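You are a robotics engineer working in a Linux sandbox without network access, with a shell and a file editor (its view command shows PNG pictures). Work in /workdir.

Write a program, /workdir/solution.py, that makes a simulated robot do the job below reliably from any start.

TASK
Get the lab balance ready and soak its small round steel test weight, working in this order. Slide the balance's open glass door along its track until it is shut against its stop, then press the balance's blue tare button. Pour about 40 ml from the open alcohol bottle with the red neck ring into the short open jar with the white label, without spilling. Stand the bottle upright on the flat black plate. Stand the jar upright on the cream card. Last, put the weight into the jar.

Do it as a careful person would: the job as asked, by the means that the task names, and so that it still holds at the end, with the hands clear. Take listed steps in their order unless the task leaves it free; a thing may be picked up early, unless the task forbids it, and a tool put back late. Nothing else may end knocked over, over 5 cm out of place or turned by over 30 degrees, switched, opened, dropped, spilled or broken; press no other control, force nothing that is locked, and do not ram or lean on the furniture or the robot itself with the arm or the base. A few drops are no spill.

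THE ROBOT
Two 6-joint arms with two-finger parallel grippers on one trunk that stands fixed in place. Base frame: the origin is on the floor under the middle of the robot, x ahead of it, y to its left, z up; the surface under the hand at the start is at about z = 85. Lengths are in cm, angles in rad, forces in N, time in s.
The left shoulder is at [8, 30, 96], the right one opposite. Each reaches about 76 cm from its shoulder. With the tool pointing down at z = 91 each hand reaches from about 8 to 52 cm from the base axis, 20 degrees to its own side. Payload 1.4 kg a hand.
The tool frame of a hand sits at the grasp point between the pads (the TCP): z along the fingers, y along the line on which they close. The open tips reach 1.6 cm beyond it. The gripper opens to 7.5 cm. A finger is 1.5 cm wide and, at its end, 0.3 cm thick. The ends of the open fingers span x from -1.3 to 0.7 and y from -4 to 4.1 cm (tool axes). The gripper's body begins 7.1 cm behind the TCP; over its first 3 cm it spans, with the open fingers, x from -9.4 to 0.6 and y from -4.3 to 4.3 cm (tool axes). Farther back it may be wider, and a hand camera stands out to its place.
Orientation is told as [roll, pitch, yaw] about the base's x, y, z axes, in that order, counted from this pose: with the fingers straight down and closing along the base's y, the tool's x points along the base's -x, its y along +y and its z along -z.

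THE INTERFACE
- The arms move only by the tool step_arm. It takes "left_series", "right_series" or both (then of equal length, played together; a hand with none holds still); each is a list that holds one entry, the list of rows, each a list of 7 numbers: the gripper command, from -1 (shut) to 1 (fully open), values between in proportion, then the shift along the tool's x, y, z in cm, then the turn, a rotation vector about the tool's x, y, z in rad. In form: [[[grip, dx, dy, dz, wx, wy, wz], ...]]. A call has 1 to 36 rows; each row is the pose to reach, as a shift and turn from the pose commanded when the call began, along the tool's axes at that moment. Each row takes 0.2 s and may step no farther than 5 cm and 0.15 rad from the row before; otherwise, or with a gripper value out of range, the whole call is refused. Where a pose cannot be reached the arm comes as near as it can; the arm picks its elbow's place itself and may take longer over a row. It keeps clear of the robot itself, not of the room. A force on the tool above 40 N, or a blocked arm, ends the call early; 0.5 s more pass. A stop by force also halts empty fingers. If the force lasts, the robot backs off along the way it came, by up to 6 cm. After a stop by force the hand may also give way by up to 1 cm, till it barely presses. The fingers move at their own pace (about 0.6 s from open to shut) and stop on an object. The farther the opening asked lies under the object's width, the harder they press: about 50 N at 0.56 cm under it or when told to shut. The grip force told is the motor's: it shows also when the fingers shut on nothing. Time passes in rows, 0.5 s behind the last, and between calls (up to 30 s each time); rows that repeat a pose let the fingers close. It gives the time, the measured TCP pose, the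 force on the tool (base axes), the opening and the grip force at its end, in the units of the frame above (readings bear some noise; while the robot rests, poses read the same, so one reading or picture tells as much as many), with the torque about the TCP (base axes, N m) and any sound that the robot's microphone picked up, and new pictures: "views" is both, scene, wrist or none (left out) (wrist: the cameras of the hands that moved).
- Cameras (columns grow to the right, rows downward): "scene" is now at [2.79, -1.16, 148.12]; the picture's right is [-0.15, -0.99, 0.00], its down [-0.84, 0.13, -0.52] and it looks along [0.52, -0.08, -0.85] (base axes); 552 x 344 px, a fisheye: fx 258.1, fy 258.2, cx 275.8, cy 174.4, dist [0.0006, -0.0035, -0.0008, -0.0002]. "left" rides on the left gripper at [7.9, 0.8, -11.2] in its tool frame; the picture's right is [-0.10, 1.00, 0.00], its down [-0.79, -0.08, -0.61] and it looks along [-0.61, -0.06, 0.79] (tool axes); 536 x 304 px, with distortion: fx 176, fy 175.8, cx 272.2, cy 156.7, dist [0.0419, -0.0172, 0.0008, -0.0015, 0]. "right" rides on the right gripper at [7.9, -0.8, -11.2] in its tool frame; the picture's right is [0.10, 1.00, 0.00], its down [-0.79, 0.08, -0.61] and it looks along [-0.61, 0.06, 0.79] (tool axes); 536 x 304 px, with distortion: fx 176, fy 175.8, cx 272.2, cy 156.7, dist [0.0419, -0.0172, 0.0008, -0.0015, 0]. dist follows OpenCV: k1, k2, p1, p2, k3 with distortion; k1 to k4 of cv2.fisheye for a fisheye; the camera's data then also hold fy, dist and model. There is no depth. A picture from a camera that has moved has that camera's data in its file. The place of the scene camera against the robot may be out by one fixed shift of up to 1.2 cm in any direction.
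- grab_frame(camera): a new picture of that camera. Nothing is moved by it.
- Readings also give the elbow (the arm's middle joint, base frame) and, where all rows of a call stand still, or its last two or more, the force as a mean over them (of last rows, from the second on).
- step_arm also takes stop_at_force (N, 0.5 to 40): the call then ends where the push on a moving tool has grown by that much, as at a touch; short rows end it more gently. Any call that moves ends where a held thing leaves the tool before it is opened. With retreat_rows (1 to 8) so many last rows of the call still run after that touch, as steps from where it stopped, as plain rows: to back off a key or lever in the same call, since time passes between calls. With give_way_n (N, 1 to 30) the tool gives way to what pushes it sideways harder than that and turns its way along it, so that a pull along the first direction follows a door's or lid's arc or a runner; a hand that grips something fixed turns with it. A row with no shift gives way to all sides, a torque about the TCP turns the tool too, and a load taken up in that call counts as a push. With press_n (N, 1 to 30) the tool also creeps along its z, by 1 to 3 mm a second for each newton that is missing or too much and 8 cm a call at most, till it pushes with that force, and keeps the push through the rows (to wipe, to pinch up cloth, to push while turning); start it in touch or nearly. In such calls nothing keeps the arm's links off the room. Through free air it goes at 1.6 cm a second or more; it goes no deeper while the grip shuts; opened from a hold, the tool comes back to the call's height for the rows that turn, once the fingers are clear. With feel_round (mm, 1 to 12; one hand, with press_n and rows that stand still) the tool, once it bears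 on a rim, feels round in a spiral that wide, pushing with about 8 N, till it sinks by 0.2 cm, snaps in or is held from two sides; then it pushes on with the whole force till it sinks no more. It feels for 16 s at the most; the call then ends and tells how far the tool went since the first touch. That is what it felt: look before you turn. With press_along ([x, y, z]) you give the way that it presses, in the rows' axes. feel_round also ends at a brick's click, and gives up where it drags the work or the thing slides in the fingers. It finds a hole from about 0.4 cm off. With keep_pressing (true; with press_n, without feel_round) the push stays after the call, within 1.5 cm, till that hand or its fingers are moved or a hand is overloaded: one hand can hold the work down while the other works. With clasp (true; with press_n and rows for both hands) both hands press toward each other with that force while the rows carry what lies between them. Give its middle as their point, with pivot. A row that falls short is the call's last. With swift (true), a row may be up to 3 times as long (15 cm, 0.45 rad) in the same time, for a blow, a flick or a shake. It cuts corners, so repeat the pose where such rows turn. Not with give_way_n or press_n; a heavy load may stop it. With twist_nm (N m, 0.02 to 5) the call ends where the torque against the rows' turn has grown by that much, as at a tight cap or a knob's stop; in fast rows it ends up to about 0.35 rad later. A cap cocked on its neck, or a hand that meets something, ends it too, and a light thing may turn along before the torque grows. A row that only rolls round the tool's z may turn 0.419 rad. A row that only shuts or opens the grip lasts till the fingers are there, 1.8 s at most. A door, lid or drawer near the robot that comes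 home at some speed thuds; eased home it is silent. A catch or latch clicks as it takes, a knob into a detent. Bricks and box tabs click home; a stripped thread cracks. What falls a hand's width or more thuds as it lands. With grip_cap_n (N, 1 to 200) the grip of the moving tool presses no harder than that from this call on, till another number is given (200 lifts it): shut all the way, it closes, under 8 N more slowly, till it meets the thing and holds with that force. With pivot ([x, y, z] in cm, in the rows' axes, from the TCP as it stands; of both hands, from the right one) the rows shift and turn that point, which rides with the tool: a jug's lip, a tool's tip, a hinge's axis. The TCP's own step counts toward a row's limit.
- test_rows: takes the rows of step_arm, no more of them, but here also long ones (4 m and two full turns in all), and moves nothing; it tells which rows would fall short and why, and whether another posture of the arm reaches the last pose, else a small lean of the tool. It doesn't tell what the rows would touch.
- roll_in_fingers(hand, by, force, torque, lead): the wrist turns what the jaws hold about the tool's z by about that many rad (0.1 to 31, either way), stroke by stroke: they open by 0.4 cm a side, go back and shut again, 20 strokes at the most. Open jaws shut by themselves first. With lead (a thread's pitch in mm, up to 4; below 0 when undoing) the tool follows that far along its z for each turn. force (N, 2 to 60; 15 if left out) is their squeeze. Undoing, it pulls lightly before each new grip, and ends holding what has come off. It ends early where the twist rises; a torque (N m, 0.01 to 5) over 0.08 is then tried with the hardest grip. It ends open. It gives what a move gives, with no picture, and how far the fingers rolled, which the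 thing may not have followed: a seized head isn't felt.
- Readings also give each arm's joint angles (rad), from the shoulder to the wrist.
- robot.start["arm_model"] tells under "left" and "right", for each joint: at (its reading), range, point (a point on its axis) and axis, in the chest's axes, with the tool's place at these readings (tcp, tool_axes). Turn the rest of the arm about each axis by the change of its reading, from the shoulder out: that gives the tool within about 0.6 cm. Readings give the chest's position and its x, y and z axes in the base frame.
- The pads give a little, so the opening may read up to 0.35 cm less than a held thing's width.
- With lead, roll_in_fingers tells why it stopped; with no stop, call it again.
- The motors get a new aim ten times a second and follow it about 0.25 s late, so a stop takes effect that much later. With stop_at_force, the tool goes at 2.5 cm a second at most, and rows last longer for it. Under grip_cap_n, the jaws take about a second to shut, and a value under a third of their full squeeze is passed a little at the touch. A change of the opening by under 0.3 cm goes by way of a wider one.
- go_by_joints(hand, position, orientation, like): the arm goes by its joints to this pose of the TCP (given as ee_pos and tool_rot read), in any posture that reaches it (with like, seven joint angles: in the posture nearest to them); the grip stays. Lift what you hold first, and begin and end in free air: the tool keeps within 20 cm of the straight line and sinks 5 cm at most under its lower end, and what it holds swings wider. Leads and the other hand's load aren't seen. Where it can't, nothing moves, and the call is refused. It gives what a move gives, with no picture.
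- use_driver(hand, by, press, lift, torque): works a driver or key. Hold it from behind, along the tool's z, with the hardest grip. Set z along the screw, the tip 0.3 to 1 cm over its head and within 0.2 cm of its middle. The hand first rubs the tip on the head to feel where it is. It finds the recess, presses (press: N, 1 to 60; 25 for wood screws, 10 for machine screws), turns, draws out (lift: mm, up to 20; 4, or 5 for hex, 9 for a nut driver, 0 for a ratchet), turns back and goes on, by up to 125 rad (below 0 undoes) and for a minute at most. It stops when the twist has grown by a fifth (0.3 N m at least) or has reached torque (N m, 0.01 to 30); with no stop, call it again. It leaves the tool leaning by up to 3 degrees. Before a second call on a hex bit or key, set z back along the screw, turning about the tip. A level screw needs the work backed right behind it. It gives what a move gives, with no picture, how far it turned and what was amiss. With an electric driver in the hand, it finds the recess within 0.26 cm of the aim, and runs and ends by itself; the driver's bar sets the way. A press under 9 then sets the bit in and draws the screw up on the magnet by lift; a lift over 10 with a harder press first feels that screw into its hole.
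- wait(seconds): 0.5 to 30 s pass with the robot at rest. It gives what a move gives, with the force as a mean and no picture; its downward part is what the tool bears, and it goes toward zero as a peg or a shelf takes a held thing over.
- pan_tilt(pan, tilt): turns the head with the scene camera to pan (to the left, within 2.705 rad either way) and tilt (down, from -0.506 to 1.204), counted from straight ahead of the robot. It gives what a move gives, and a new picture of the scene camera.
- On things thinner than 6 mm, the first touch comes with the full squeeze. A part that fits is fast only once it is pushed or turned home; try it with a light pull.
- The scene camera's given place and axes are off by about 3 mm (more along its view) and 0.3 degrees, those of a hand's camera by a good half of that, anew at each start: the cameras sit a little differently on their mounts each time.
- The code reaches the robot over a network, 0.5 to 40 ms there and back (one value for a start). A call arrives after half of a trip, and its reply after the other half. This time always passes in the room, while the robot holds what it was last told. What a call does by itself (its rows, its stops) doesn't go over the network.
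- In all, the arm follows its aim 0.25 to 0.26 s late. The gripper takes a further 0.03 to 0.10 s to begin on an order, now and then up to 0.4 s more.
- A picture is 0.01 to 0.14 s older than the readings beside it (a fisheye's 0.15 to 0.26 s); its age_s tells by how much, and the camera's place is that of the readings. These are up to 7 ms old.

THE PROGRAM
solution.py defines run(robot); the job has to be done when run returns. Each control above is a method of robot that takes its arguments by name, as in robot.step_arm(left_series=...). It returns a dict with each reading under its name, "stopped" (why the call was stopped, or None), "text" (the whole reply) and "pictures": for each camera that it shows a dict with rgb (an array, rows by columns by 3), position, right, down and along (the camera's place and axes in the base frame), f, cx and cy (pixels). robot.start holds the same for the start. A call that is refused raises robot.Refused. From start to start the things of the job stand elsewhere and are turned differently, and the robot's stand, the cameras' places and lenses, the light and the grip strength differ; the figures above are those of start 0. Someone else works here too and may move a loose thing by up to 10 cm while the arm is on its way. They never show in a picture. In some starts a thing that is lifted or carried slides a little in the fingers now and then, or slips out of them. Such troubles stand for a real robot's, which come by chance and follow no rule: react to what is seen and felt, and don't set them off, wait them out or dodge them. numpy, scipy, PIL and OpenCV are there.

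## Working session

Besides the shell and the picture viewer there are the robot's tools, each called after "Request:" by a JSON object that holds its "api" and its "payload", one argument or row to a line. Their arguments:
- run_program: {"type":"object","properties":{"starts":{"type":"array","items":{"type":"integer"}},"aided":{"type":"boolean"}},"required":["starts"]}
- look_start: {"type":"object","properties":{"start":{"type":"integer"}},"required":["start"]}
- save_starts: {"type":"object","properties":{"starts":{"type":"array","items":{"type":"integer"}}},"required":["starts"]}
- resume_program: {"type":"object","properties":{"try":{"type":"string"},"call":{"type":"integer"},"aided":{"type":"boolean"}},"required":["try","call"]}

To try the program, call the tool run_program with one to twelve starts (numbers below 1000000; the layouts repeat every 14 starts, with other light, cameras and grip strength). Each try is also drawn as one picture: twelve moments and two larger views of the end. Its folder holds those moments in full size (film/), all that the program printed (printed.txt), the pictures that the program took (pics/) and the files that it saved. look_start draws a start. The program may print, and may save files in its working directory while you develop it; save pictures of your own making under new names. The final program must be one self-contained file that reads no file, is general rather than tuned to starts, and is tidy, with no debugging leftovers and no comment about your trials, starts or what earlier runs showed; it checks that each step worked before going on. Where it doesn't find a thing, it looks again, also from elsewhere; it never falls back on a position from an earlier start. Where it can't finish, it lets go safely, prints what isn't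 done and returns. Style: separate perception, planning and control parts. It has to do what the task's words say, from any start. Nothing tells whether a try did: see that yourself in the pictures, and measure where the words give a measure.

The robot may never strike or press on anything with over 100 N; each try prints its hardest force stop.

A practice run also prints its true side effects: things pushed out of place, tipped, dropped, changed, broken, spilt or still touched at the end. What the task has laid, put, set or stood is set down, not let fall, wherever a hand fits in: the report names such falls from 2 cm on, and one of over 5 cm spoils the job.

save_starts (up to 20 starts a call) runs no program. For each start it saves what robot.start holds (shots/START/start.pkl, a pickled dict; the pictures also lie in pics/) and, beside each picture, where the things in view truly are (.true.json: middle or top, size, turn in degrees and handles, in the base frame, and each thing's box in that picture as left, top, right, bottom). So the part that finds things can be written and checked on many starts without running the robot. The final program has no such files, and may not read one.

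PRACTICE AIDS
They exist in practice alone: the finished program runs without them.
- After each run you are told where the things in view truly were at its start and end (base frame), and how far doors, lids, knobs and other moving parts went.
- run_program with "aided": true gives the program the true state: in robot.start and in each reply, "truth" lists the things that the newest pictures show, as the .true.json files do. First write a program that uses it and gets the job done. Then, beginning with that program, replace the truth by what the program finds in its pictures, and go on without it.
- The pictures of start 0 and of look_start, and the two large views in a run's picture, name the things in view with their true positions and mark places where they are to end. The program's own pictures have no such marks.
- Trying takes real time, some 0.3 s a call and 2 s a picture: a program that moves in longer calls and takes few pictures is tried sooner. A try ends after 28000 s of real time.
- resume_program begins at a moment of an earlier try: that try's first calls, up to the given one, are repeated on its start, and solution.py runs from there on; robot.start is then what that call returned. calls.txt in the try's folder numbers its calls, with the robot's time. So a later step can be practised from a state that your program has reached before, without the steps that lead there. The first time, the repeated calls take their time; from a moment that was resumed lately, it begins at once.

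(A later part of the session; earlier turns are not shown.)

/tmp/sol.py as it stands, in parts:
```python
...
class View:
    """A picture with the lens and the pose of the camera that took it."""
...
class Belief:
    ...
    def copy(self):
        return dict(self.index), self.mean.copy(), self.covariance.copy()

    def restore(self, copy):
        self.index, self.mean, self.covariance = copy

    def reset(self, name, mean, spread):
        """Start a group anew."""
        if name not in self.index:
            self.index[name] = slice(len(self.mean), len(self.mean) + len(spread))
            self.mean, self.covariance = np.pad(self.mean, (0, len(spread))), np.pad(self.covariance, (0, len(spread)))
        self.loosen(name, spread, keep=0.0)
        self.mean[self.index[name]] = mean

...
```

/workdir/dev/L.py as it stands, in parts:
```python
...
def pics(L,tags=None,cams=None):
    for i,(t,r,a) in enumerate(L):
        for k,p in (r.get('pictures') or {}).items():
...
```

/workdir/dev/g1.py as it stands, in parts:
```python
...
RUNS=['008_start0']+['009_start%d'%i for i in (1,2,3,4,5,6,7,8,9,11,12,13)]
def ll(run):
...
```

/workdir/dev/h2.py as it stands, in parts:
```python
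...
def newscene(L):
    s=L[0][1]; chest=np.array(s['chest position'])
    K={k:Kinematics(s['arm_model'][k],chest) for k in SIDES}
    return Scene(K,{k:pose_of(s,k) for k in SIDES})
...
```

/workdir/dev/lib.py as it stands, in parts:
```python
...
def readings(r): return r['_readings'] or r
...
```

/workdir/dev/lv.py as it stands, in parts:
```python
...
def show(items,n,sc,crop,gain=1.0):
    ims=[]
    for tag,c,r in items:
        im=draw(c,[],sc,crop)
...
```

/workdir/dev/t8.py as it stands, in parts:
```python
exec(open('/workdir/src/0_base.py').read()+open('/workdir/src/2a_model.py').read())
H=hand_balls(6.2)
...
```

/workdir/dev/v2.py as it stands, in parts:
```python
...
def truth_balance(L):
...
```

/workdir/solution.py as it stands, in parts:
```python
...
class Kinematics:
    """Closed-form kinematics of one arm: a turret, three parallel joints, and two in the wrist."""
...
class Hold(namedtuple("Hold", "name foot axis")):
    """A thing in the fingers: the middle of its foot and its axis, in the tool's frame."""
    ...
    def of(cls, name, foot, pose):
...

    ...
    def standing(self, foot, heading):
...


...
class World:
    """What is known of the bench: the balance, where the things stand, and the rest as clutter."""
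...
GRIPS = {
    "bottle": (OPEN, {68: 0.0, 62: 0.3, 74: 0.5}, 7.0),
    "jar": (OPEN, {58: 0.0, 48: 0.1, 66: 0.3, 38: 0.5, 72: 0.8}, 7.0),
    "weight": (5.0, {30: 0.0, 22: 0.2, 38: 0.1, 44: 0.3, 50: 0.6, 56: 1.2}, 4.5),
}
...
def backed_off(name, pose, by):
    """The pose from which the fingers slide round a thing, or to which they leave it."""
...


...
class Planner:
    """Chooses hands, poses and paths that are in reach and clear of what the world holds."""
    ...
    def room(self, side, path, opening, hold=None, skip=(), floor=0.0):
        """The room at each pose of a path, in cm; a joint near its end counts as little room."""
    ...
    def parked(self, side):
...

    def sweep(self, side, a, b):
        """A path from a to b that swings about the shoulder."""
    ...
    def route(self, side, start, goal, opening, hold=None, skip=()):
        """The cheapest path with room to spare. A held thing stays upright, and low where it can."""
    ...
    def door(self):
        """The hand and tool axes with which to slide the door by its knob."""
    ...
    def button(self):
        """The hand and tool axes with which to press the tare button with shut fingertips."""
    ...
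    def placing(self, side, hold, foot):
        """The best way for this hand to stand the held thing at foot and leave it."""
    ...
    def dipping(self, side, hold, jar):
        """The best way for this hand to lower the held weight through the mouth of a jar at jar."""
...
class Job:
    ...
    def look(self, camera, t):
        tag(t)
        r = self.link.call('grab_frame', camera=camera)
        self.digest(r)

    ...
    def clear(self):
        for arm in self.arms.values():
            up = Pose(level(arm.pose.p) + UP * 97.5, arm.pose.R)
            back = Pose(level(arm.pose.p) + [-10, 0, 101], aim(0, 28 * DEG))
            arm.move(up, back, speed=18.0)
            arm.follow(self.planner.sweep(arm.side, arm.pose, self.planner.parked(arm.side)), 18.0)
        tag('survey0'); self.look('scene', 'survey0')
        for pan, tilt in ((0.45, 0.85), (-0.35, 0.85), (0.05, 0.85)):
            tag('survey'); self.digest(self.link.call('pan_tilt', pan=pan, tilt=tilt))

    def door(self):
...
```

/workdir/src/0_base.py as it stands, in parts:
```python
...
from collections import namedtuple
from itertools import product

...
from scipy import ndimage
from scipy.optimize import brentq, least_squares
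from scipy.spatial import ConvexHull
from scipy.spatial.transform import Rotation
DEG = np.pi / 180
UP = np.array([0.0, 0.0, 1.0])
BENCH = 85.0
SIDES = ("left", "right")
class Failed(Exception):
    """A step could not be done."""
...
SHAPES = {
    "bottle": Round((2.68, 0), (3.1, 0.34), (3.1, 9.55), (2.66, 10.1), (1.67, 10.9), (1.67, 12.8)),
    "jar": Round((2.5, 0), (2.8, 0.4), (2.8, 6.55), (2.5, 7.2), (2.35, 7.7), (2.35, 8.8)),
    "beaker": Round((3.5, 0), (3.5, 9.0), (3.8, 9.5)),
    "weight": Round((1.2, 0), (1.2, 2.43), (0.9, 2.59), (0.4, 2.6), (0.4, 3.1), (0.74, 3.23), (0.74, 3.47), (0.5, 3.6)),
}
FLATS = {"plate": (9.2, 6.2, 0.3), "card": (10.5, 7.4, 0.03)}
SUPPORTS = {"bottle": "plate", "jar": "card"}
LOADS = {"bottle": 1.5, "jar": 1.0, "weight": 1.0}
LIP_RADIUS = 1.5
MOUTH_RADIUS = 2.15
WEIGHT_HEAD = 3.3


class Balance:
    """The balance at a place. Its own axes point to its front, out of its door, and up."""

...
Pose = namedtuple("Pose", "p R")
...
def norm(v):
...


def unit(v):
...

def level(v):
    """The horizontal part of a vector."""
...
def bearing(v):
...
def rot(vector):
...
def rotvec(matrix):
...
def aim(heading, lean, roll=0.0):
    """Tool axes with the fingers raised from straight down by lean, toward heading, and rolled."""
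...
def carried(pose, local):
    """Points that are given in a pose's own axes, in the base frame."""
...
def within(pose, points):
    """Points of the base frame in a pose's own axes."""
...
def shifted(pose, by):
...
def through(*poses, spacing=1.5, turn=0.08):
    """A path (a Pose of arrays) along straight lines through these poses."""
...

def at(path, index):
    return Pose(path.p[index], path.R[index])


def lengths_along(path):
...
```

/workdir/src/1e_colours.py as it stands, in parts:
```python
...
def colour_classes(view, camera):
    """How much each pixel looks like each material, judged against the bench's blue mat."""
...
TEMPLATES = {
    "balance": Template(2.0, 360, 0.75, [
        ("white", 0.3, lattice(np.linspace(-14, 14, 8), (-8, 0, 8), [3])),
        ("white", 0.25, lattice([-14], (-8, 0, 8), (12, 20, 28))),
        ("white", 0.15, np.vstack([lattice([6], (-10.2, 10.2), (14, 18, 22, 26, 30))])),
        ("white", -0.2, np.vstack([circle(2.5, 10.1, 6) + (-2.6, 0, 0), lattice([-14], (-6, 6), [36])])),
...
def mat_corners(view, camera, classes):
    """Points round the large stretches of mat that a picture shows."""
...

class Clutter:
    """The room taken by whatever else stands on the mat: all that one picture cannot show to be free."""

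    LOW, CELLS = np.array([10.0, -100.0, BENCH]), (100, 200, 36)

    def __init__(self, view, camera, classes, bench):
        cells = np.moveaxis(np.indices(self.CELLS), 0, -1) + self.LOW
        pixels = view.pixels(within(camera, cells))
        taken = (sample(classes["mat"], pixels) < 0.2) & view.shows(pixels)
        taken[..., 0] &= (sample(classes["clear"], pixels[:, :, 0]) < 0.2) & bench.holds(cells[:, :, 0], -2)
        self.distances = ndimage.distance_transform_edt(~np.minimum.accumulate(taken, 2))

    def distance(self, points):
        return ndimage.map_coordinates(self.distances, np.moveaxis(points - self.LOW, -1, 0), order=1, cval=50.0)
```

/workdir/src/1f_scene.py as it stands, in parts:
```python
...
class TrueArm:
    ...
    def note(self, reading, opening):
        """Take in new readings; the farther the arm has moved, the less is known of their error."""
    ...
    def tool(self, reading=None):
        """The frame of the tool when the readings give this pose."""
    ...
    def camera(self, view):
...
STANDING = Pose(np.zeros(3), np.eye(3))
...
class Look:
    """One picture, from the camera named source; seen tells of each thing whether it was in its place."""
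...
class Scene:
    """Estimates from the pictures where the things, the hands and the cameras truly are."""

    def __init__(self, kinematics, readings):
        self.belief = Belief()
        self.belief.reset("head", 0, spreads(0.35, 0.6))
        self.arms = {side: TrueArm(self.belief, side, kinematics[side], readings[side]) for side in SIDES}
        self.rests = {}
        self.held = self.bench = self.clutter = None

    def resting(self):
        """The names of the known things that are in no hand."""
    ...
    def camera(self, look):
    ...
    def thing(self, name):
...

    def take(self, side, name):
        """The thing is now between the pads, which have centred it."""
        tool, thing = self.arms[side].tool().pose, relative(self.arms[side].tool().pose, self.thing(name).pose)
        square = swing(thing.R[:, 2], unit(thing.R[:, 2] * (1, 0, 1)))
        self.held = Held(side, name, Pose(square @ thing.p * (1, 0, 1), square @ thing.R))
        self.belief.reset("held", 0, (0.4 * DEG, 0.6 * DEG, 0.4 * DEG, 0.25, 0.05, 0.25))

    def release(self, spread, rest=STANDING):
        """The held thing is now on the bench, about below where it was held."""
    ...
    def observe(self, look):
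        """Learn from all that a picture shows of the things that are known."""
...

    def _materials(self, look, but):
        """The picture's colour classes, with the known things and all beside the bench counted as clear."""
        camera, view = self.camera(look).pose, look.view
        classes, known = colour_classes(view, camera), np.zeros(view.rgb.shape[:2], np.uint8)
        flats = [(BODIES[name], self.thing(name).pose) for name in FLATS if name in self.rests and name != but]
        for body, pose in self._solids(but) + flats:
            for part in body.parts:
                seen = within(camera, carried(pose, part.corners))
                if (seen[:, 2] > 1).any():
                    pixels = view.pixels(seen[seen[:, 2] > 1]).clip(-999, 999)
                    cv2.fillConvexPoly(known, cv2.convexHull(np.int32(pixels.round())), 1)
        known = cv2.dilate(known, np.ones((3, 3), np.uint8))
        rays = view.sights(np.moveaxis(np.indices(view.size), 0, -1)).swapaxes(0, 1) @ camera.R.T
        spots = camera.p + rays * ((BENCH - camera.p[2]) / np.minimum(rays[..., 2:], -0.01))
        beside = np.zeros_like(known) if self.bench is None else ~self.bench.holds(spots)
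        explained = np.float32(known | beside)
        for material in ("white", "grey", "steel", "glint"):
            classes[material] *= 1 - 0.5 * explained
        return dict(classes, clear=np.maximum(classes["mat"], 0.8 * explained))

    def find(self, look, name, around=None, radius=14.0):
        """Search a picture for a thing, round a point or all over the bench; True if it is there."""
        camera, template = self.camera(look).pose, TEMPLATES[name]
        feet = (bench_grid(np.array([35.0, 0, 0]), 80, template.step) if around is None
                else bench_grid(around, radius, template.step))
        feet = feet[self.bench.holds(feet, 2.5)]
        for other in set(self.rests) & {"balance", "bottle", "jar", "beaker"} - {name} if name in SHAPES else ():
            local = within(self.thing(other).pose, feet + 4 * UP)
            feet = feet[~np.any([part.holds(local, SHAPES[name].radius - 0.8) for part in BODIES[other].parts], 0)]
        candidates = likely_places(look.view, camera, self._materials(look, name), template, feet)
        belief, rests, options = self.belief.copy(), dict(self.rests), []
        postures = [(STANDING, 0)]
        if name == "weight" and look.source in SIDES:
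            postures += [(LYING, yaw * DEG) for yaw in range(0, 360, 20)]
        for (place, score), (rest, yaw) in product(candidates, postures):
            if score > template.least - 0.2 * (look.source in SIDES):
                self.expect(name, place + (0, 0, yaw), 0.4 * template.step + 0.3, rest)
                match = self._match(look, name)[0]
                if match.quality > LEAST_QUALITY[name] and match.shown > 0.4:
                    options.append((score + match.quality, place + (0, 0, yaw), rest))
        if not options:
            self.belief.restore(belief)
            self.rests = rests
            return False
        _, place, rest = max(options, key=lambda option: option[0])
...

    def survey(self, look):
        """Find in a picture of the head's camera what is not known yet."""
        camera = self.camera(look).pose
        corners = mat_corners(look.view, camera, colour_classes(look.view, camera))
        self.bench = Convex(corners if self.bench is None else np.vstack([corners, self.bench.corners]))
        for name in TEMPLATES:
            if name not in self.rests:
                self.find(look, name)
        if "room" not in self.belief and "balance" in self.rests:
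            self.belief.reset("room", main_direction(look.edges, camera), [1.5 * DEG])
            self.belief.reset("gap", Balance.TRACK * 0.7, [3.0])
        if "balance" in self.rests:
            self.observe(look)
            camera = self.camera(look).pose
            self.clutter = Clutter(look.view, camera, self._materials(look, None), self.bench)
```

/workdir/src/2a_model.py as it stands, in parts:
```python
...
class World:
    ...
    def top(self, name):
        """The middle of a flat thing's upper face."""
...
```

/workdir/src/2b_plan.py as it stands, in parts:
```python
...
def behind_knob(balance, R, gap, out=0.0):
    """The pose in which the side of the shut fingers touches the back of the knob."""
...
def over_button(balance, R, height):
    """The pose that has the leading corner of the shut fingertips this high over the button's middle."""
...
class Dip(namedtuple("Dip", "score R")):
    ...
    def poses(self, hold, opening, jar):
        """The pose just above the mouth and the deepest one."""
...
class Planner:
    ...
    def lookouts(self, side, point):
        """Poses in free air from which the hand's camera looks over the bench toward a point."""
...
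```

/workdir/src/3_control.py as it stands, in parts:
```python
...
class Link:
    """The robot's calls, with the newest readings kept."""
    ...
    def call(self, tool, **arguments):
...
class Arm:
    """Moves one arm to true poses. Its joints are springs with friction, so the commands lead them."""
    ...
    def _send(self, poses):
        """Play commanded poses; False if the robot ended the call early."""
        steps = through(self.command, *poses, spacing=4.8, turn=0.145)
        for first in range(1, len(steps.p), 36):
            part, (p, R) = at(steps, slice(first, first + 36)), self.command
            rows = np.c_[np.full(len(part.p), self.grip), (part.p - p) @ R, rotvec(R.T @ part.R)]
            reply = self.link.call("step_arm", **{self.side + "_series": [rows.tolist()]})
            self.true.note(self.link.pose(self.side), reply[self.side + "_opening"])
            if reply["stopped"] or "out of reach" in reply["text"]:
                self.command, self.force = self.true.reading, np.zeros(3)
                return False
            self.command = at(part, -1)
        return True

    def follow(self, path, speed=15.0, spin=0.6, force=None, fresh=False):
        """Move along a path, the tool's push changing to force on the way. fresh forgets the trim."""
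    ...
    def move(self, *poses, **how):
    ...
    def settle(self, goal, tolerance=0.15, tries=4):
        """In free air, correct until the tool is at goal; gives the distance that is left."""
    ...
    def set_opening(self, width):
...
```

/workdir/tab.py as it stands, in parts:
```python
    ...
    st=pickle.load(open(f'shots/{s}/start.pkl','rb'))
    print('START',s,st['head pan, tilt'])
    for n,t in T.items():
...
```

```bash
cd /workdir; cat > src/4_job.py <<'EOF'
# ======================================================================================
# The job
# ======================================================================================

class Dropped(Failed):
    """The held thing has left the fingers."""


class Worker:
    """Looks, moves, takes and sets down, using the three parts above."""

    HEAD_TILT = 0.85

    def __init__(self, robot):
        self.link = Link(robot)
        chest = np.array(robot.start["chest position"])
        self.scene = Scene({side: Kinematics(robot.start["arm_model"][side], chest) for side in SIDES},
                           {side: self.link.pose(side) for side in SIDES})
        self.arms = {side: Arm(self.link, self.scene.arms[side]) for side in SIDES}
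        self.pan = mat_bearing(View(robot.start["pictures"]["scene"]))
        self.calibrated, self.taken_from = set(), None

    @property
    def world(self):
        return World(self.scene)

    @property
    def planner(self):
        return Planner(self.world)

    def place(self, name):
        return self.scene.thing(name).pose.p

    def hold(self, arm):
        """How this arm holds a thing, or None."""
        held = self.scene.held
        if held and held.side == arm.side:
            return Hold.of(held.name, self.scene.thing(held.name).pose, arm.pose)
        return None

    def check_hold(self):
        held = self.scene.held
        if held and self.arms[held.side].opening < 0.5 * WIDTHS[held.name]:
            raise Dropped(f"the {held.name} slipped out of the fingers")

    def picture(self, source):
        self.check_hold()
        return Look(source, self.link.call("grab_frame", camera=source)["pictures"][source])

    def look(self, source):
        look = self.picture(source)
        self.scene.observe(look)
        if source == "scene":
            self.scene.find_moved(look)
        return look

    def head_pictures(self):
        """Pictures from the head's camera: straight at the bench first, then turned other ways."""
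        for turn, tilt in ((0, 0), (-0.35, -0.1), (0.35, -0.1), (0, 0.2)):
            self.link.call("pan_tilt", pan=self.pan + turn, tilt=self.HEAD_TILT + tilt)
            yield self.picture("scene")

    def face_bench(self):
        if norm(np.array(self.link.readings["head pan, tilt"]) - (self.pan, self.HEAD_TILT)) > 0.05:
            self.link.call("pan_tilt", pan=self.pan, tilt=self.HEAD_TILT)

    def survey(self):
        """Take the hands up and out of the view, and find the things."""
        for arm in self.arms.values():
            start = level(arm.pose.p)
            arm.move(Pose(start + UP * (BENCH + 12.5), arm.pose.R),
                     Pose(start + (-10, 0, BENCH + 16), aim(0, 28 * DEG)), speed=18.0)
            arm.follow(sweep(arm.kinematics, arm.pose, parked(arm.kinematics)), speed=18.0)
        for look in self.head_pictures():
            self.scene.survey(look)
            if set(TEMPLATES) - set(self.scene.rests) <= {"beaker"}:
                break
        self.face_bench()
        if "balance" not in self.scene.rests:
            raise Failed("the balance cannot be found")

    def search(self, name):
        """Look for a thing all over the bench, with the head's camera and then with the hands'."""
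        around = self.place(name if name in self.scene.rests else "balance")
        for arm in self.arms.values():
            self.withdraw(arm, BENCH + 18)
        found = any(self.scene.find(look, name, around) or self.scene.find(look, name) for look in self.head_pictures())
        self.face_bench()
        for arm in sorted(self.arms.values(), key=lambda arm: norm(arm.kinematics.base - around)):
            for pose in [] if found or self.hold(arm) else self.planner.lookouts(arm.side, around):
                self.travel(self.ready(arm.side), pose)
                look = self.look(arm.side)
                if self.scene.find(look, name, around, 25.0):
                    return
        if not found:
            raise Failed(f"the {name} cannot be found")

    def confirm(self, name, arm=None):
        """Whether a thing is still in its place. If it is not, it is found anew."""
        if name not in self.scene.rests:
            self.search(name)
            return False
        before, looks = self.place(name), []
        for source in ([arm.side] if arm else []) + ["scene"]:
            looks.append(self.look(source))
            if looks[-1].seen[name]:
                break
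        else:
            if arm and looks[0].seen[name] is False and self.scene.find(looks[0], name, before):
                self.scene.observe(looks[0])
            elif any(look.seen[name] is False for look in looks):
                self.search(name)
                return False
            else:
                self.scene.find(looks[-1], name, before, elsewhere=True)
        return norm(self.place(name) - before) < 1.5

    def travel(self, arm, goal, watched=None, lowest=0.0):
        """Go to a pose by a free way; False if, seen from on the way, the watched thing has moved."""
        for _ in range(3):
            hold = self.hold(arm)
            path = self.planner.route(arm.side, arm.pose, goal, arm.opening, hold, lowest)
            to_go = lengths_along(path)[-1] - lengths_along(path)
            halts = [np.argmax(to_go < rest) for rest in (18, 8) if watched and to_go[0] > rest + 5]
            for first, last in zip([0] + halts, halts + [len(to_go)]):
                if first and not self.confirm(watched, arm):
                    return False
                arrived = arm.follow(at(path, slice(first, last + 1)), *((8.0, 0.45) if hold else (18.0, 0.7)))
                self.check_hold()
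                if not arrived:
                    break
            if arrived or norm(arm.pose.p - goal.p) < 1.5:
                return True
        raise Failed(f"the {arm.side} hand cannot get to where it is needed")

    def align(self, arm, goal, watched=None, tolerance=0.2):
        """Bring the tool to goal() by turns of moving and looking; False if the watched thing has moved."""
        for _ in range(3):
            arm.settle(goal(), 0.7 * tolerance, tries=3)
            if not watched:
                self.look(arm.side)
            elif not self.confirm(watched, arm):
                return False
            if norm(arm.pose.p - goal().p) < tolerance:
                break
        return norm(arm.pose.p - goal().p) < 3 * tolerance

    def withdraw(self, arm, lowest=0.0):
        """Take an arm out of the way: to where it waits, or with a thing to where that was taken."""
        goal = self.taken_from if self.hold(arm) else parked(arm.kinematics)
        if norm(arm.pose.p - goal.p) > 3:
            self.travel(arm, goal, lowest=0.0 if self.hold(arm) else lowest)

    def ready(self, side):
        """The arm of this side, with the other out of its way and its errors known."""
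        arm = self.arms[side]
        for other in self.arms.values():
            if other is not arm and not self.hold(other):
                self.withdraw(other)
        if side not in self.calibrated:
            good = 0
            for pose in self.planner.lookouts(side, self.place("balance")):
                self.travel(arm, pose)
                good += self.scene.calibrate(self.picture(side))
                if good == 2:
                    break
            if not good:
                raise Failed(f"the {side} hand's camera does not show the things where they should be")
            self.calibrated.add(side)
        return arm

    def holding(self, name, *uses):
        """The arm that holds a thing, which is picked up first if need be, in a way that suits these uses."""
        for _ in range(6):
            if self.scene.held:
                return self.arms[self.scene.held.side]
            self.confirm(name)
            grasp = self.planner.take(name, uses)
            if grasp is None:
                raise Failed(f"no hand can take the {name} in a way that serves")
            arm = self.ready(grasp.side)
            arm.set_opening(GRIPS[name][0])
            if self.travel(arm, shifted(grasp.near, self.place(name) - grasp.foot), name):
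                self._grip(arm, name, grasp)
        raise Failed(f"the {name} could not be picked up")

    def _grip(self, arm, name, grasp):
        """Slide the fingers round a thing, shut them and lift it; the hand goes back if that fails."""
        def goal(share):
            return shifted(between(grasp.near, grasp.pose, share), self.place(name) - grasp.foot)

        if not self.align(arm, partial(goal, 0), name, 0.4):
            return
        near = goal(0)
        if all(self.align(arm, partial(goal, share), name) for share in (0.5, 1)):
            arm.set_opening(0)
            if -0.6 < arm.opening - WIDTHS[name] < 1.2:
                self.scene.take(arm.side, name)
                self.taken_from = shifted(arm.pose, CARRYING_HEIGHT * UP)
                arm.move(self.taken_from, speed=4.0, force=UP * LOADS[name])
                self.look(arm.side)
                return
            arm.set_opening(GRIPS[name][0])
        if norm(arm.pose.p - near.p) < 12:
            arm.move(near, speed=6.0)

    def set_down(self, arm, foot, heading):
        """Lower the held thing from just above foot(), let go and draw the hand back."""
        name = self.scene.held.name

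        def pose(height):
            return self.hold(arm).standing(foot() + height * UP, heading)

        self.align(arm, partial(pose, 0.7), tolerance=0.25)
        for depth in (0.2, 0.6, 1.2):
            arm.move(pose(-depth), speed=2.0, force=(0, 0, 0))
            self.look(arm.side)
            if self.place(name)[2] < foot()[2] + 0.3:
                break
        self.scene.release(0.25, shifted(STANDING, UP * (foot()[2] - BENCH)))
        arm.move(arm.pose, fresh=True)
        arm.set_opening(GRIPS[name][0])
        arm.move(backed_off(name, shifted(arm.pose, 0.2 * UP)), speed=5.0)

    def recover(self):
        """After a slip: open the hand, draw it back and find the thing again."""
        arm, name = self.arms[self.scene.held.side], self.scene.held.name
        self.scene.release(1.5)
        arm.set_opening(GRIPS[name][0])
        arm.move(backed_off(name, arm.pose), speed=5.0, force=(0, 0, 0), fresh=True)
        self.search(name)

    def stand_down(self):
        """Set down what is held, and take both hands clear of the bench."""
        if self.scene.held:
            arm = self.arms[self.scene.held.side]
            if arm.opening < 0.5 * WIDTHS[self.scene.held.name]:
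                self.scene.release(1.5)
            else:
                self.withdraw(arm)
                foot = level(self.place(self.scene.held.name)) + BENCH * UP
                self.set_down(arm, lambda: foot, bearing(np.cross(arm.pose.R[:, 1], UP)))
        for arm in self.arms.values():
            self.withdraw(arm)


class Job(Worker):
    """The steps of the task. Each checks its result, tries again if need be, and raises Failed at last."""

    def shut_door(self):
        for _ in range(4):
            plan = self.planner.door()
            if plan is None:
                raise Failed("no hand reaches the door's knob")
            arm = self.ready(plan.side)
            if self._push_door(arm, plan.R):
                return
        raise Failed("the door does not stay shut")

    def _push_door(self, arm, R):
        def pose(behind, out):
            """Behind the knob as it stands now."""
            return behind_knob(self.world.balance, R, self.world.balance.gap + behind, out)

        def at_stop(short, out=0.0):
            return behind_knob(self.world.balance, R, short, out)

        arm.set_opening(3.0)
        self.travel(arm, pose(1.2, 6))
        self.align(arm, partial(pose, 1.2, 5), tolerance=0.6)
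        self.align(arm, partial(pose, 1.2, 2.5), tolerance=0.3)
        arm.set_opening(0)
        self.align(arm, partial(pose, 1.2, 0))
        along = self.world.balance.axes[:, 0]
        if self.world.balance.gap > 2.5:
            arm.move(at_stop(2.0), speed=4.0)
            self.scene.expect_gap((at_stop(0).p - arm.pose.p) @ along, 0.4)
            self.look(arm.side)
        arm.move(at_stop(0), speed=0.8)
        arm.move(at_stop(-0.2), speed=0.8, force=2.5 * along)
        stopped = abs((arm.pose.p - at_stop(0).p) @ along) < 0.7
        self.scene.expect_gap(0, 0.3 if stopped else 3.0)
        arm.move(at_stop(0.3), speed=3.0, force=(0, 0, 0), fresh=True)
        arm.move(at_stop(1.0, 0.2), at_stop(1.2, 5), speed=5.0)
        arm.set_opening(3.0)
        for source in (arm.side, "scene"):
            if self.look(source).seen.get("knob"):
                return stopped and self.world.balance.gap < 0.4
        self.scene.expect_gap(Balance.TRACK / 2, 3.0)
        self.withdraw(arm)
        return self.look("scene").seen.get("knob") and self.world.balance.gap < 0.4

    def tare(self):
        for _ in range(4):
            plan = self.planner.button()
            if plan is None:
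                raise Failed("no hand reaches the tare button")
            if self._press_button(self.ready(plan.side), plan.R):
                return
        raise Failed("the fingertips did not come down on the tare button")

    def _press_button(self, arm, R):
        def pose(height):
            return over_button(self.world.balance, R, height)

        normal, pressed = self.world.balance.axes @ Balance.PANEL_NORMAL, False
        arm.set_opening(3.0)
        self.travel(arm, pose(4))
        self.align(arm, partial(pose, 4), tolerance=0.6)
        self.align(arm, partial(pose, 2), tolerance=0.25)
        arm.set_opening(0)
        if self.align(arm, partial(pose, 0.7), tolerance=0.15):
            arm.move(pose(-0.2), speed=1.5)
            arm.move(pose(-0.2), speed=2.0, force=-3.5 * normal)
            self.look(arm.side)
            miss = arm.pose.p - pose(-0.2).p
            pressed = abs(miss @ normal) < 0.5 and norm(np.cross(miss, normal)) < 0.45
            arm.move(pose(0.3), speed=4.0, force=(0, 0, 0), fresh=True)
        arm.move(pose(4), speed=6.0)
        return pressed

    def pour(self):
        self.confirm("jar")
        self.confirm("plate")
        arm = self.holding("bottle", Planner.pour, Planner.placing)
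        for _ in range(4):
            plan = self.planner.pour(arm.side, self.hold(arm))
            if plan is None:
                raise Failed("the bottle cannot be tipped over the jar")
            if self.travel(arm, plan.pose(self.hold(arm), self.place("jar"), 0.0), "jar"):
                try:
                    if self._pour_out(arm, plan):
                        return
                finally:
                    self.check_hold()
                    self._tip(arm, plan, 0.0, 0.5)
        raise Failed("the bottle's lip could not be brought over the jar")

    def _tilt(self):
        return np.arccos(self.scene.thing("bottle").pose.R[2, 2].clip(-1, 1))

    def _tip(self, arm, plan, tilt, spin):
        path = plan.pose(self.hold(arm), self._jar, np.linspace(self._tilt(), tilt, 16))
        arm.follow(blended(arm.pose, path), 6.0, spin)

    def _pour_out(self, arm, plan):
        """Tip the bottle until it can keep no more than is to stay in it; False if nothing was poured."""
        def pose(tilt):
            self._jar = self.place("jar")
            return plan.pose(self.hold(arm), self._jar, tilt)

        self._jar = self.place("jar")
        for tilt, tolerance in ((0, 0.8), (35, 0.6), (55, 0.35), (71, 0.2)):
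            self._tip(arm, plan, tilt * DEG, 0.35)
            if not self.align(arm, partial(pose, tilt * DEG), "jar", tolerance):
                return False
        goal = FIRST_DROP + AMOUNT / POURED_PER_TILT
        for _ in range(6):
            self._tip(arm, plan, min(goal, max(self._tilt() + 3 * DEG, FIRST_DROP + 2 * DEG)), 0.05)
            self.look(arm.side)
            if self._tilt() > goal - 0.3 * DEG:
                self.link.call("wait", seconds=4.0)
                self.look(arm.side)
                if self._tilt() > goal - 0.5 * DEG:
                    break
        poured = (self._tilt() - FIRST_DROP) * POURED_PER_TILT
        if abs(poured - AMOUNT) > 10:
            print(f"About {poured:.0f} ml were poured, not {AMOUNT:.0f}.")
        return True

    def stand(self, name):
        """Stand a thing on the middle of its support."""
        support = SUPPORTS[name]
        for _ in range(6):
            self.confirm(support)
            if not self.scene.held and self.confirm(name) and self._stands(name):
                return
            arm = self.holding(name, Planner.placing)
            plan = self.planner.placing(arm.side, self.hold(arm))
            if plan is None:
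                raise Failed(f"the {name} cannot be brought onto the {support}")

            def above():
                return self.hold(arm).standing(self.world.top(support) + CARRYING_HEIGHT * UP, plan.heading)

            if self.travel(arm, above(), support) and self.align(arm, above, support, 0.4):
                self.set_down(arm, lambda: self.world.top(support), plan.heading)
                if self.confirm(name, arm) and self._stands(name):
                    return
        raise Failed(f"the {name} does not stand on the {support}")

    def _stands(self, name):
        off = within(self.scene.thing(SUPPORTS[name]).pose, self.place(name))[:2]
        return (abs(off) < np.array(FLATS[SUPPORTS[name]][:2]) / 2 - SHAPES[name].radius + 0.8).all()

    def soak(self):
        arm = self.holding("weight", Planner.dipping)
        for _ in range(4):
            plan = self.planner.dipping(arm.side, self.hold(arm))
            if plan is None:
                raise Failed("the weight cannot be brought over the jar")
            if self._dip(arm, plan):
                return
        raise Failed("the weight could not be lowered into the jar")

    def _dip(self, arm, plan):
        def pose(share):
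            return between(*plan.poses(self.hold(arm), arm.opening, self.place("jar")), share)

        beside = Pose(level(pose(0).p - 7 * unit(level(plan.R[:, 2]))) + UP * self.taken_from.p[2], plan.R)
        if self.planner.room(arm.side, through(beside, beside), arm.opening, self.hold(arm)).min() > 1.5:
            if not (self.travel(arm, beside, "jar") and self.confirm("jar", arm)):
                return False
        self.travel(arm, pose(0))
        above = pose(0)
        inside = all(self.align(arm, partial(pose, share), "jar", 0.18) for share in (0, 0.25, 0.65, 1))
        if inside:
            name = self.scene.held.name
            self.scene.release(0.5)
            del self.scene.rests[name]
            arm.set_opening(arm.opening + 0.6)
            arm.move(above, speed=4.0, force=(0, 0, 0))
            arm.set_opening(0)
            if arm.opening > 0.5:
                raise Failed("the weight sticks to the fingers")
        else:
            arm.move(Pose(level(arm.pose.p) + UP * above.p[2], arm.pose.R), speed=4.0)
        return inside


def run(robot):
    job = Job(robot)
    steps = [("find the things", job.survey), ("shut the door", job.shut_door), ("tare the balance", job.tare),
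             ("pour the alcohol", job.pour), ("stand the bottle on the plate", partial(job.stand, "bottle")),
             ("stand the jar on the card", partial(job.stand, "jar")), ("put the weight into the jar", job.soak)]
    slips = 0
    try:
        while steps:
            try:
                steps[0][1]()
                steps.pop(0)
            except Dropped:
                slips += 1
                if slips > 3:
                    raise
                job.recover()
    except Failed as failure:
        print(f"Stopped, as {failure}. Not done: {'; '.join(name for name, _ in steps)}.")
    finally:
        try:
            job.stand_down()
        except Failed as failure:
            print(f"The hands are not clear, as {failure}.")
EOF
python3 - <<'EOF'
p='/workdir/src/0_base.py'; s=open(p).read()
s=s.replace('from itertools import product','from functools import partial\nfrom itertools import product')
s=s.replace('from scipy.optimize import brentq, least_squares\n','')
s=s.replace('''LIP_RADIUS = 1.5
''','''WIDTHS = {"bottle": 6.2, "jar": 5.6, "weight": 1.5}
LIP_RADIUS = 1.5
''')
s=s.replace('''WEIGHT_HEAD = 3.3
''','''WEIGHT_HEAD = 3.3
# The tilt at which the alcohol reaches the bottle's lip, and how much runs out with each further rad.
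FIRST_DROP, POURED_PER_TILT = 76.6 * DEG, 7.8 / DEG
AMOUNT = 40.0
''')
s=s.replace('''def at(path, index):''','''def between(a, b, share):
    return Pose(a.p + share * (b.p - a.p), b.R)


def blended(start, path):
    """A path bent so that it begins at start."""
    rest = np.linspace(1, 0, len(path.p))[:, None] ** 2
    return Pose(path.p + rest * (start.p - path.p[0]), rot(rest * rotvec(start.R @ path.R[0].T)) @ path.R)


def at(path, index):''')
open(p,'w').write(s)

p='/workdir/src/1e_colours.py'; s=open(p).read()
s=s.replace('''class Clutter:''','''def mat_bearing(view):
    """The direction from the robot to the middle of the mat."""
    return bearing(mat_corners(view, view.pose, colour_classes(view, view.pose)).mean(0))


class Clutter:''')
open(p,'w').write(s)

p='/workdir/src/1f_scene.py'; s=open(p).read()
s=s.replace('''    def take(self, side, name):''','''    def expect_gap(self, gap, spread):
        """Believe the door to stand open by so much."""
        self.belief.reset("gap", gap, [spread])

    def take(self, side, name):''')
s=s.replace('''    def _materials(self''','''    def calibrate(self, look):
        """Observe with a hand's camera whose error is little known, but only if the things then fit."""
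        belief = self.belief.copy()
        self.observe(look)
        seen = [answer for name, answer in look.seen.items() if answer is not None and name != "beaker"]
        good = sum(seen) >= max(2, 0.7 * len(seen))
        if not good:
            self.belief.restore(belief)
        return good

    def _materials(self''')
s=s.replace('''    def find(self, look, name, around=None, radius=14.0):
        """Search a picture for a thing, round a point or all over the bench; True if it is there."""''','''    def find(self, look, name, around=None, radius=14.0, elsewhere=False):
        """Search a picture for a thing: all over the bench, round a point, or there but not at it."""''')
s=s.replace('''            if score > template.least - 0.2 * (look.source in SIDES):
''','''            if score > template.least - 0.2 * (look.source in SIDES) and not (
                    elsewhere and norm(place[:2] - around[:2]) < 2.5):
''')
s=s.replace('''    def survey(self, look):''','''    def find_moved(self, look):
        """Search an observed picture for the loose things that were not in their places."""
        for name in self.resting():
            if name != "balance" and look.seen[name] is False:
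                self.find(look, name, self.thing(name).pose.p)
        if "beaker" not in self.rests:
            self.find(look, "beaker")

    def survey(self, look):''')
s=s.replace('''self.belief.reset("gap", Balance.TRACK * 0.7, [3.0])''','''self.expect_gap(0.7 * Balance.TRACK, 3.0)''')
open(p,'w').write(s)

p='/workdir/src/3_control.py'; s=open(p).read()
s=s.replace('''            self.true.note(self.link.pose(self.side), reply[self.side + "_opening"])
            if reply["stopped"] or "out of reach" in reply["text"]:
''','''            ended = reply["stopped"] or "out of reach" in reply["text"]
            if ended:
                self.link.call("wait", seconds=0.6)
            self.true.note(self.link.pose(self.side), self.link.readings[self.side + "_opening"])
            if ended:
''')
open(p,'w').write(s)
EOF
cat > dev/logwrap.py <<'EOF'


# ---- dev logging
import pickle as _pickle, traceback as _tb, time as _time, sys as _sys
LOG, TXT, _Q, _JOB = [], [], {}, []
np.set_printoptions(precision=2, suppress=True, linewidth=250)
_NAMES = {'bottle': 'alcohol bottle', 'jar': 'nozzle tip jar', 'beaker': 'lab beaker', 'weight': 'test weight', 'plate': 'black shim plate', 'card': 'lot card'}
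def _tag():
    f, names = _sys._getframe(1), []
    while f:
        if isinstance(f.f_locals.get('self'), Worker) and not f.f_code.co_name.startswith('<') and f.f_code.co_name not in ('picture', 'look', '_w'):
            names.append(f.f_code.co_name + ':%d' % f.f_lineno * (len(names) < 9 and f.f_code.co_name in ('_push_door', '_press_button', '_grip', 'set_down', '_pour_out', '_dip', 'stand')))
        f = f.f_back
    return '/'.join(names[::-1])
def say(*a):
    TXT.append('%3d ' % (len(LOG) - 1) + ' '.join(str(np.round(x, 2)) if isinstance(x, (np.ndarray, float)) else str(x) for x in a))
def _pack(reply):
    r = dict(reply)
    r['pictures'] = {k: dict(p, rgb=None, png=cv2.imencode('.png', p['rgb'])[1]) for k, p in (reply.get('pictures') or {}).items()}
    return r
_call = Link.call
def _logged(self, tool, **arguments):
    reply = _call(self, tool, **arguments)
    LOG.append((_tag(), _pack(reply), {'tool': tool, 'args': arguments}))
    extra = [l for l in reply.get('text', '').split('\n') if l and not l.startswith(('left', 'right', 'time', 'chest', 'head pan', 'truth', 'taken'))]
    if extra or reply.get('stopped'):
        say('!!', LOG[-1][0], reply.get('stopped'), [e[:200] for e in extra]); print(TXT[-1][:200])
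    return reply
Link.call = _logged
_match = Scene._match
def _m(self, look, name, loose=0):
    r = _match(self, look, name, loose); _Q[name] = (r[0].quality, r[0].shown); return r
Scene._match = _m
_observe = Scene.observe
def _o(self, look):
    _Q.clear(); i = len(LOG) - 1; reply = LOG[i][1]
    before = {k: a.tool().pose for k, a in self.arms.items()}
    _observe(self, look)
    reply['est'] = dict(camera=tuple(self.camera(look).pose), things={n: tuple(self.thing(n).pose) for n in list(self.rests) + ['knob', 'button']},
                        tools={k: tuple(a.tool().pose) for k, a in self.arms.items()}, seen=dict(look.seen), belief=self.belief.copy(), held=self.held and (self.held.side, self.held.name, tuple(self.held.pose)),
                        rests={n: tuple(p) for n, p in self.rests.items()}, opening={k: a.opening for k, a in self.arms.items()})
    s = ' '.join('%s%s%02d' % (n[:3], {True: '+', False: '!', None: '?'}[look.seen.get(n, True)], q * 100) for n, (q, sh) in _Q.items() if sh > 0.15)
    if look.source in SIDES:
        a, b = self.arms[look.source].tool().pose, before[look.source]
        s += ' | d %.2f %.1f' % (norm(a.p - b.p), norm(rotvec(a.R @ b.R.T)) / DEG)
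    T = {t['name']: t for t in reply.get('truth', [])}
    if self.held:
        pose = self.thing(self.held.name).pose; t = T.get(_NAMES[self.held.name])
        s += ' | tilt %.1f z %.2f' % (np.arccos(min(pose.R[2, 2], 1)) / DEG, pose.p[2] - BENCH)
        if t: s += ' true %s err %s' % (t['tilt'], carried(pose, UP * SHAPES[self.held.name].height / 2) - t['centre'])
    if T:
        s += ' | ' + ' '.join('%s%s' % (n[:3], (self.thing(n).pose.p[:2] - T[_NAMES[n]]['centre'][:2]).round(1)) for n in self.resting() if look.seen.get(n) and _NAMES.get(n) in T and n != 'beaker')
    if 'door' in LOG[i][0]: s += ' gap %.2f %s' % (self.belief['gap'][0], T.get('lab balance side door', {}).get('now', ''))
    if 'tare' in LOG[i][0]: s += ' button %s' % T.get('lab balance tare button', {}).get('now', '')
    say(LOG[i][0], look.source[0].upper(), s)
Scene.observe = _o
_find = Scene.find
def _f(self, look, name, *a, **k):
    old = self.thing(name).pose.p if name in self.rests else None
    r = _find(self, look, name, *a, **k)
    if name != 'beaker' or r: say('  find', name, look.source, r, old, self.thing(name).pose.p if r else '', self.rests[name].p[2] if r else '', np.array(_Q.get(name, 0)))
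    if r and old is not None and norm(old - self.thing(name).pose.p) > 1.5: print(TXT[-1])
    return r
Scene.find = _f
def _wrap(cls, name, show):
    old = getattr(cls, name)
    def _w(self, *a, **k):
        r = old(self, *a, **k); show(self, r, *a); return r
    setattr(cls, name, _w)
_wrap(Worker, 'align', lambda s, r, arm, goal, *a: say('  align', r, arm.pose.p - goal().p, rotvec(arm.pose.R @ goal().R.T) / DEG))
_wrap(Worker, 'recover', lambda *a: print('recovered'))
_wrap(Planner, 'take', lambda s, g, name, *a: g and say('  TAKE', name, g.side, g.score, 'head', bearing(g.pose.R[:, 2]) / DEG, 'lean', np.arccos(-g.pose.R[2, 2]) / DEG))
_wrap(Planner, 'door', lambda s, g: g and say('  DOOR', g.side, g.score, (bearing(g.R[:, 2]) - s.world.balance.yaw) / DEG + 90, np.arccos(-g.R[2, 2]) / DEG))
_wrap(Planner, 'button', lambda s, g: g and say('  BUTTON', g.side, g.score, bearing(g.R[:, 2]) / DEG, np.arccos(-g.R[2, 2]) / DEG, np.arcsin(g.R[2, 1]) / DEG))
_wrap(Job, '_pour_out', lambda s, r, arm, g: (say('  POUR', r, g.score, g.heading / DEG, bearing(g.way) / DEG, g.lift, 'tilt', s._tilt() / DEG), print(TXT[-1])))
_wrap(Job, '_push_door', lambda s, r, *a: (say('  door', r), r or print(TXT[-1])))
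_wrap(Job, '_press_button', lambda s, r, *a: (say('  press', r), r or print(TXT[-1])))
_run = run
def run(robot):
    LOG.clear(); TXT.clear(); LOG.append(('start', _pack(robot.start), None)); t = _time.process_time()
    try:
        _run(robot)
    except Exception:
        print(_tb.format_exc()[-1200:])
    finally:
        print('calls', len(LOG) - 1, 'pics', sum(len(r['pictures']) for _, r, _ in LOG), 'cpu %.0f' % (_time.process_time() - t))
        _pickle.dump(LOG, open('log.pkl', 'wb')); open('log.txt', 'w').write('\n'.join(TXT) + '\n')
EOF
cat > build.sh <<'EOF'
#!/bin/bash
# build.sh [dev [extra.py]] : concatenates src into solution.py
cd /workdir; cat $(ls src/*.py | sort) > solution.py
if [ "$1" = dev ]; then [ -n "$2" ] && cat "$2" >> solution.py; cat dev/logwrap.py >> solution.py; fi
python3 -c "import solution" && wc -l solution.py; rm -rf __pycache__
EOF
chmod +x build.sh; ./build.sh dev; cd dev; python3 - <<'EOF'
from h2 import *
for run in RUNS:
    L=ll(run); print(run, round(mat_bearing(View(L[0][1]['pictures']['scene'])),2), np.round(bearing(truth_balance(L).origin),2))
EOF
```

```text
2175 solution.py
008_start0 0.11 0.24
009_start1 -0.31 0.16
009_start2 -0.18 0.1
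009_start3 -0.24 0.24
009_start4 0.04 0.28
009_start5 -0.27 0.16
009_start6 -0.32 0.16
009_start7 -0.2 0.03
009_start8 -0.24 0.22
009_start9 -0.26 0.24
009_start11 0.08 0.28
009_start12 -0.35 0.09
009_start13 -0.62 -0.58
```

```bash
cd /workdir; python3 - <<'EOF'
p='/workdir/src/4_job.py'; s=open(p).read()
s=s.replace('''        self.pan = mat_bearing(View(robot.start["pictures"]["scene"]))
        self.calibrated, self.taken_from = set(), None
''','''        self.pan, self.calibrated, self.taken_from = 0.0, set(), None
''')
s=s.replace('''        for look in self.head_pictures():
            self.scene.survey(look)
''','''        self.pan = mat_bearing(next(self.head_pictures()).view)
        for look in self.head_pictures():
            self.scene.survey(look)
''')
s=s.replace('''            self.link.call("pan_tilt", pan=self.pan + turn, tilt=self.HEAD_TILT + tilt)
            yield self.picture("scene")
''','''            reply = self.link.call("pan_tilt", pan=self.pan + turn, tilt=self.HEAD_TILT + tilt)
            yield Look("scene", reply["pictures"]["scene"])
''')
open(p,'w').write(s)
p='/workdir/src/1e_colours.py'; s=open(p).read()
s=s.replace('''    return bearing(mat_corners(view, view.pose, colour_classes(view, view.pose)).mean(0))''','''    corners = mat_corners(view, view.pose, colour_classes(view, view.pose))
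    return np.percentile(np.arctan2(corners[:, 1], corners[:, 0]), (2, 98)).mean()''')
open(p,'w').write(s)
EOF
./build.sh dev; cd dev; python3 - <<'EOF'
from h2 import *
for run in RUNS:
    L=ll(run); i,t,k,p,r=list(pics(L,['survey']))[2]; print(run, round(mat_bearing(View(p)),2), np.round(bearing(truth_balance(L).origin),2))
EOF
```

```text
2176 solution.py
008_start0 0.11 0.24
009_start1 0.06 0.16
009_start2 0.02 0.1
009_start3 0.11 0.24
009_start4 0.15 0.28
009_start5 0.06 0.16
009_start6 0.06 0.16
009_start7 -0.01 0.03
009_start8 0.12 0.22
009_start9 0.1 0.24
009_start11 0.15 0.28
009_start12 0.03 0.09
009_start13 -0.5 -0.58
```

Request:
{"api": "run_program", "payload": {
  "starts": [0],
  "aided": true
}}

```text
start 0: the program ran to its end; ended at 339 s after 217 calls; force stops 0; side effects: none; picture: runs/010_start0/film.png
truly, at the start (base frame, cm): lab balance side door middle [70.1, 0.9, 104.2], slid to 10.8 (shut 0.0, open 10.8); alcohol bottle middle [55.9, -15.9, 91.4], turned 14.0 degrees; nozzle tip jar middle [49.6, 17.3, 89.4], turned -38.0 degrees; black shim plate middle [48.3, -8.5, 85.1], turned -114.0 degrees; lot card middle [45.3, 6.9, 85.0], turned -70.0 degrees; test weight middle [43.1, 34.9, 86.8], turned 108.0 degrees; lab beaker middle [56.0, -25.0, 89.7], turned -90.0 degrees; nozzle tip middle [50.0, -46.0, 86.5], turned -90.0 degrees; sponge middle [61.0, -41.0, 86.6]; curing box cord middle [70.8, 44.4, 85.8]; lid middle [75.0, -25.0, 85.8], turned -90.0 degrees; curing box plug middle [75.8, 40.0, 90.2], turned -90.0 degrees; balance pan middle [73.6, 15.2, 94.3], turned -150.0 degrees; lab balance middle [72.3, 17.5, 100.5], turned -150.0 degrees; degreaser spray bottle middle [77.0, -47.0, 96.2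], turned 110.0 degrees; pre-inked stamp middle [50.0, 70.0, 88.7], turned -90.0 degrees
truly, at the end (base frame, cm): lab balance side door middle [64.7, 10.2, 104.2], slid to 0.0 (shut 0.0, open 10.8); lab balance tare button middle [62.4, 22.6, 91.1], slid to -0.0 (shut 0.0, open 0.2); alcohol bottle middle [48.5, -8.8, 91.7], turned 31.0 degrees; nozzle tip jar middle [45.0, 7.2, 89.4], turned -49.0 degrees; black shim plate middle [48.3, -8.5, 85.1], turned -114.0 degrees; lot card middle [45.3, 6.9, 85.0], turned -70.0 degrees; test weight middle [45.0, 7.4, 87.2], turned 71.0 degrees; nozzle tip middle [50.0, -46.0, 86.5], turned -90.0 degrees; nozzle tip middle [50.0, -43.0, 86.5], turned -90.0 degrees; nozzle tip middle [50.0, -40.0, 86.5], turned -90.0 degrees; nozzle tip middle [50.0, -37.0, 86.5], turned -90.0 degrees; pre-inked stamp middle [50.0, 70.0, 88.7], turned -90.0 degrees
truly, parts that move: lab balance side door slides from 0 (shut) to 108 (open) mm: 108 at the start, -0 to 108 on the way, 0 at the end; white print button slides from 0 (shut) to 4 (open) mm: -0 at the start, -0 to -0 on the way, -0 at the end; printer power switch turns from 0 (shut) to 90 (open) degrees: 90 at the start, 90 to 90 on the way, 90 at the end; lab balance tare button slides from 0 (shut) to 2 (open) mm: -0 at the start, -0 to 2 on the way, -0 at the end; purple start button slides from 0 (shut) to 4 (open) mm: -0 at the start, -0 to -0 on the way, -0 at the end; curing box drawer slides from 0 (shut) to 160 (open) mm: 0 at the start, 0 to 0 on the way, 0 at the end
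 61 !! tare/_press_button:1949 None ['heard: click']
115   POUR True 2.25 -16.12 -61.12 2.3 tilt 81.77
calls 217 pics 86 cpu 109
```

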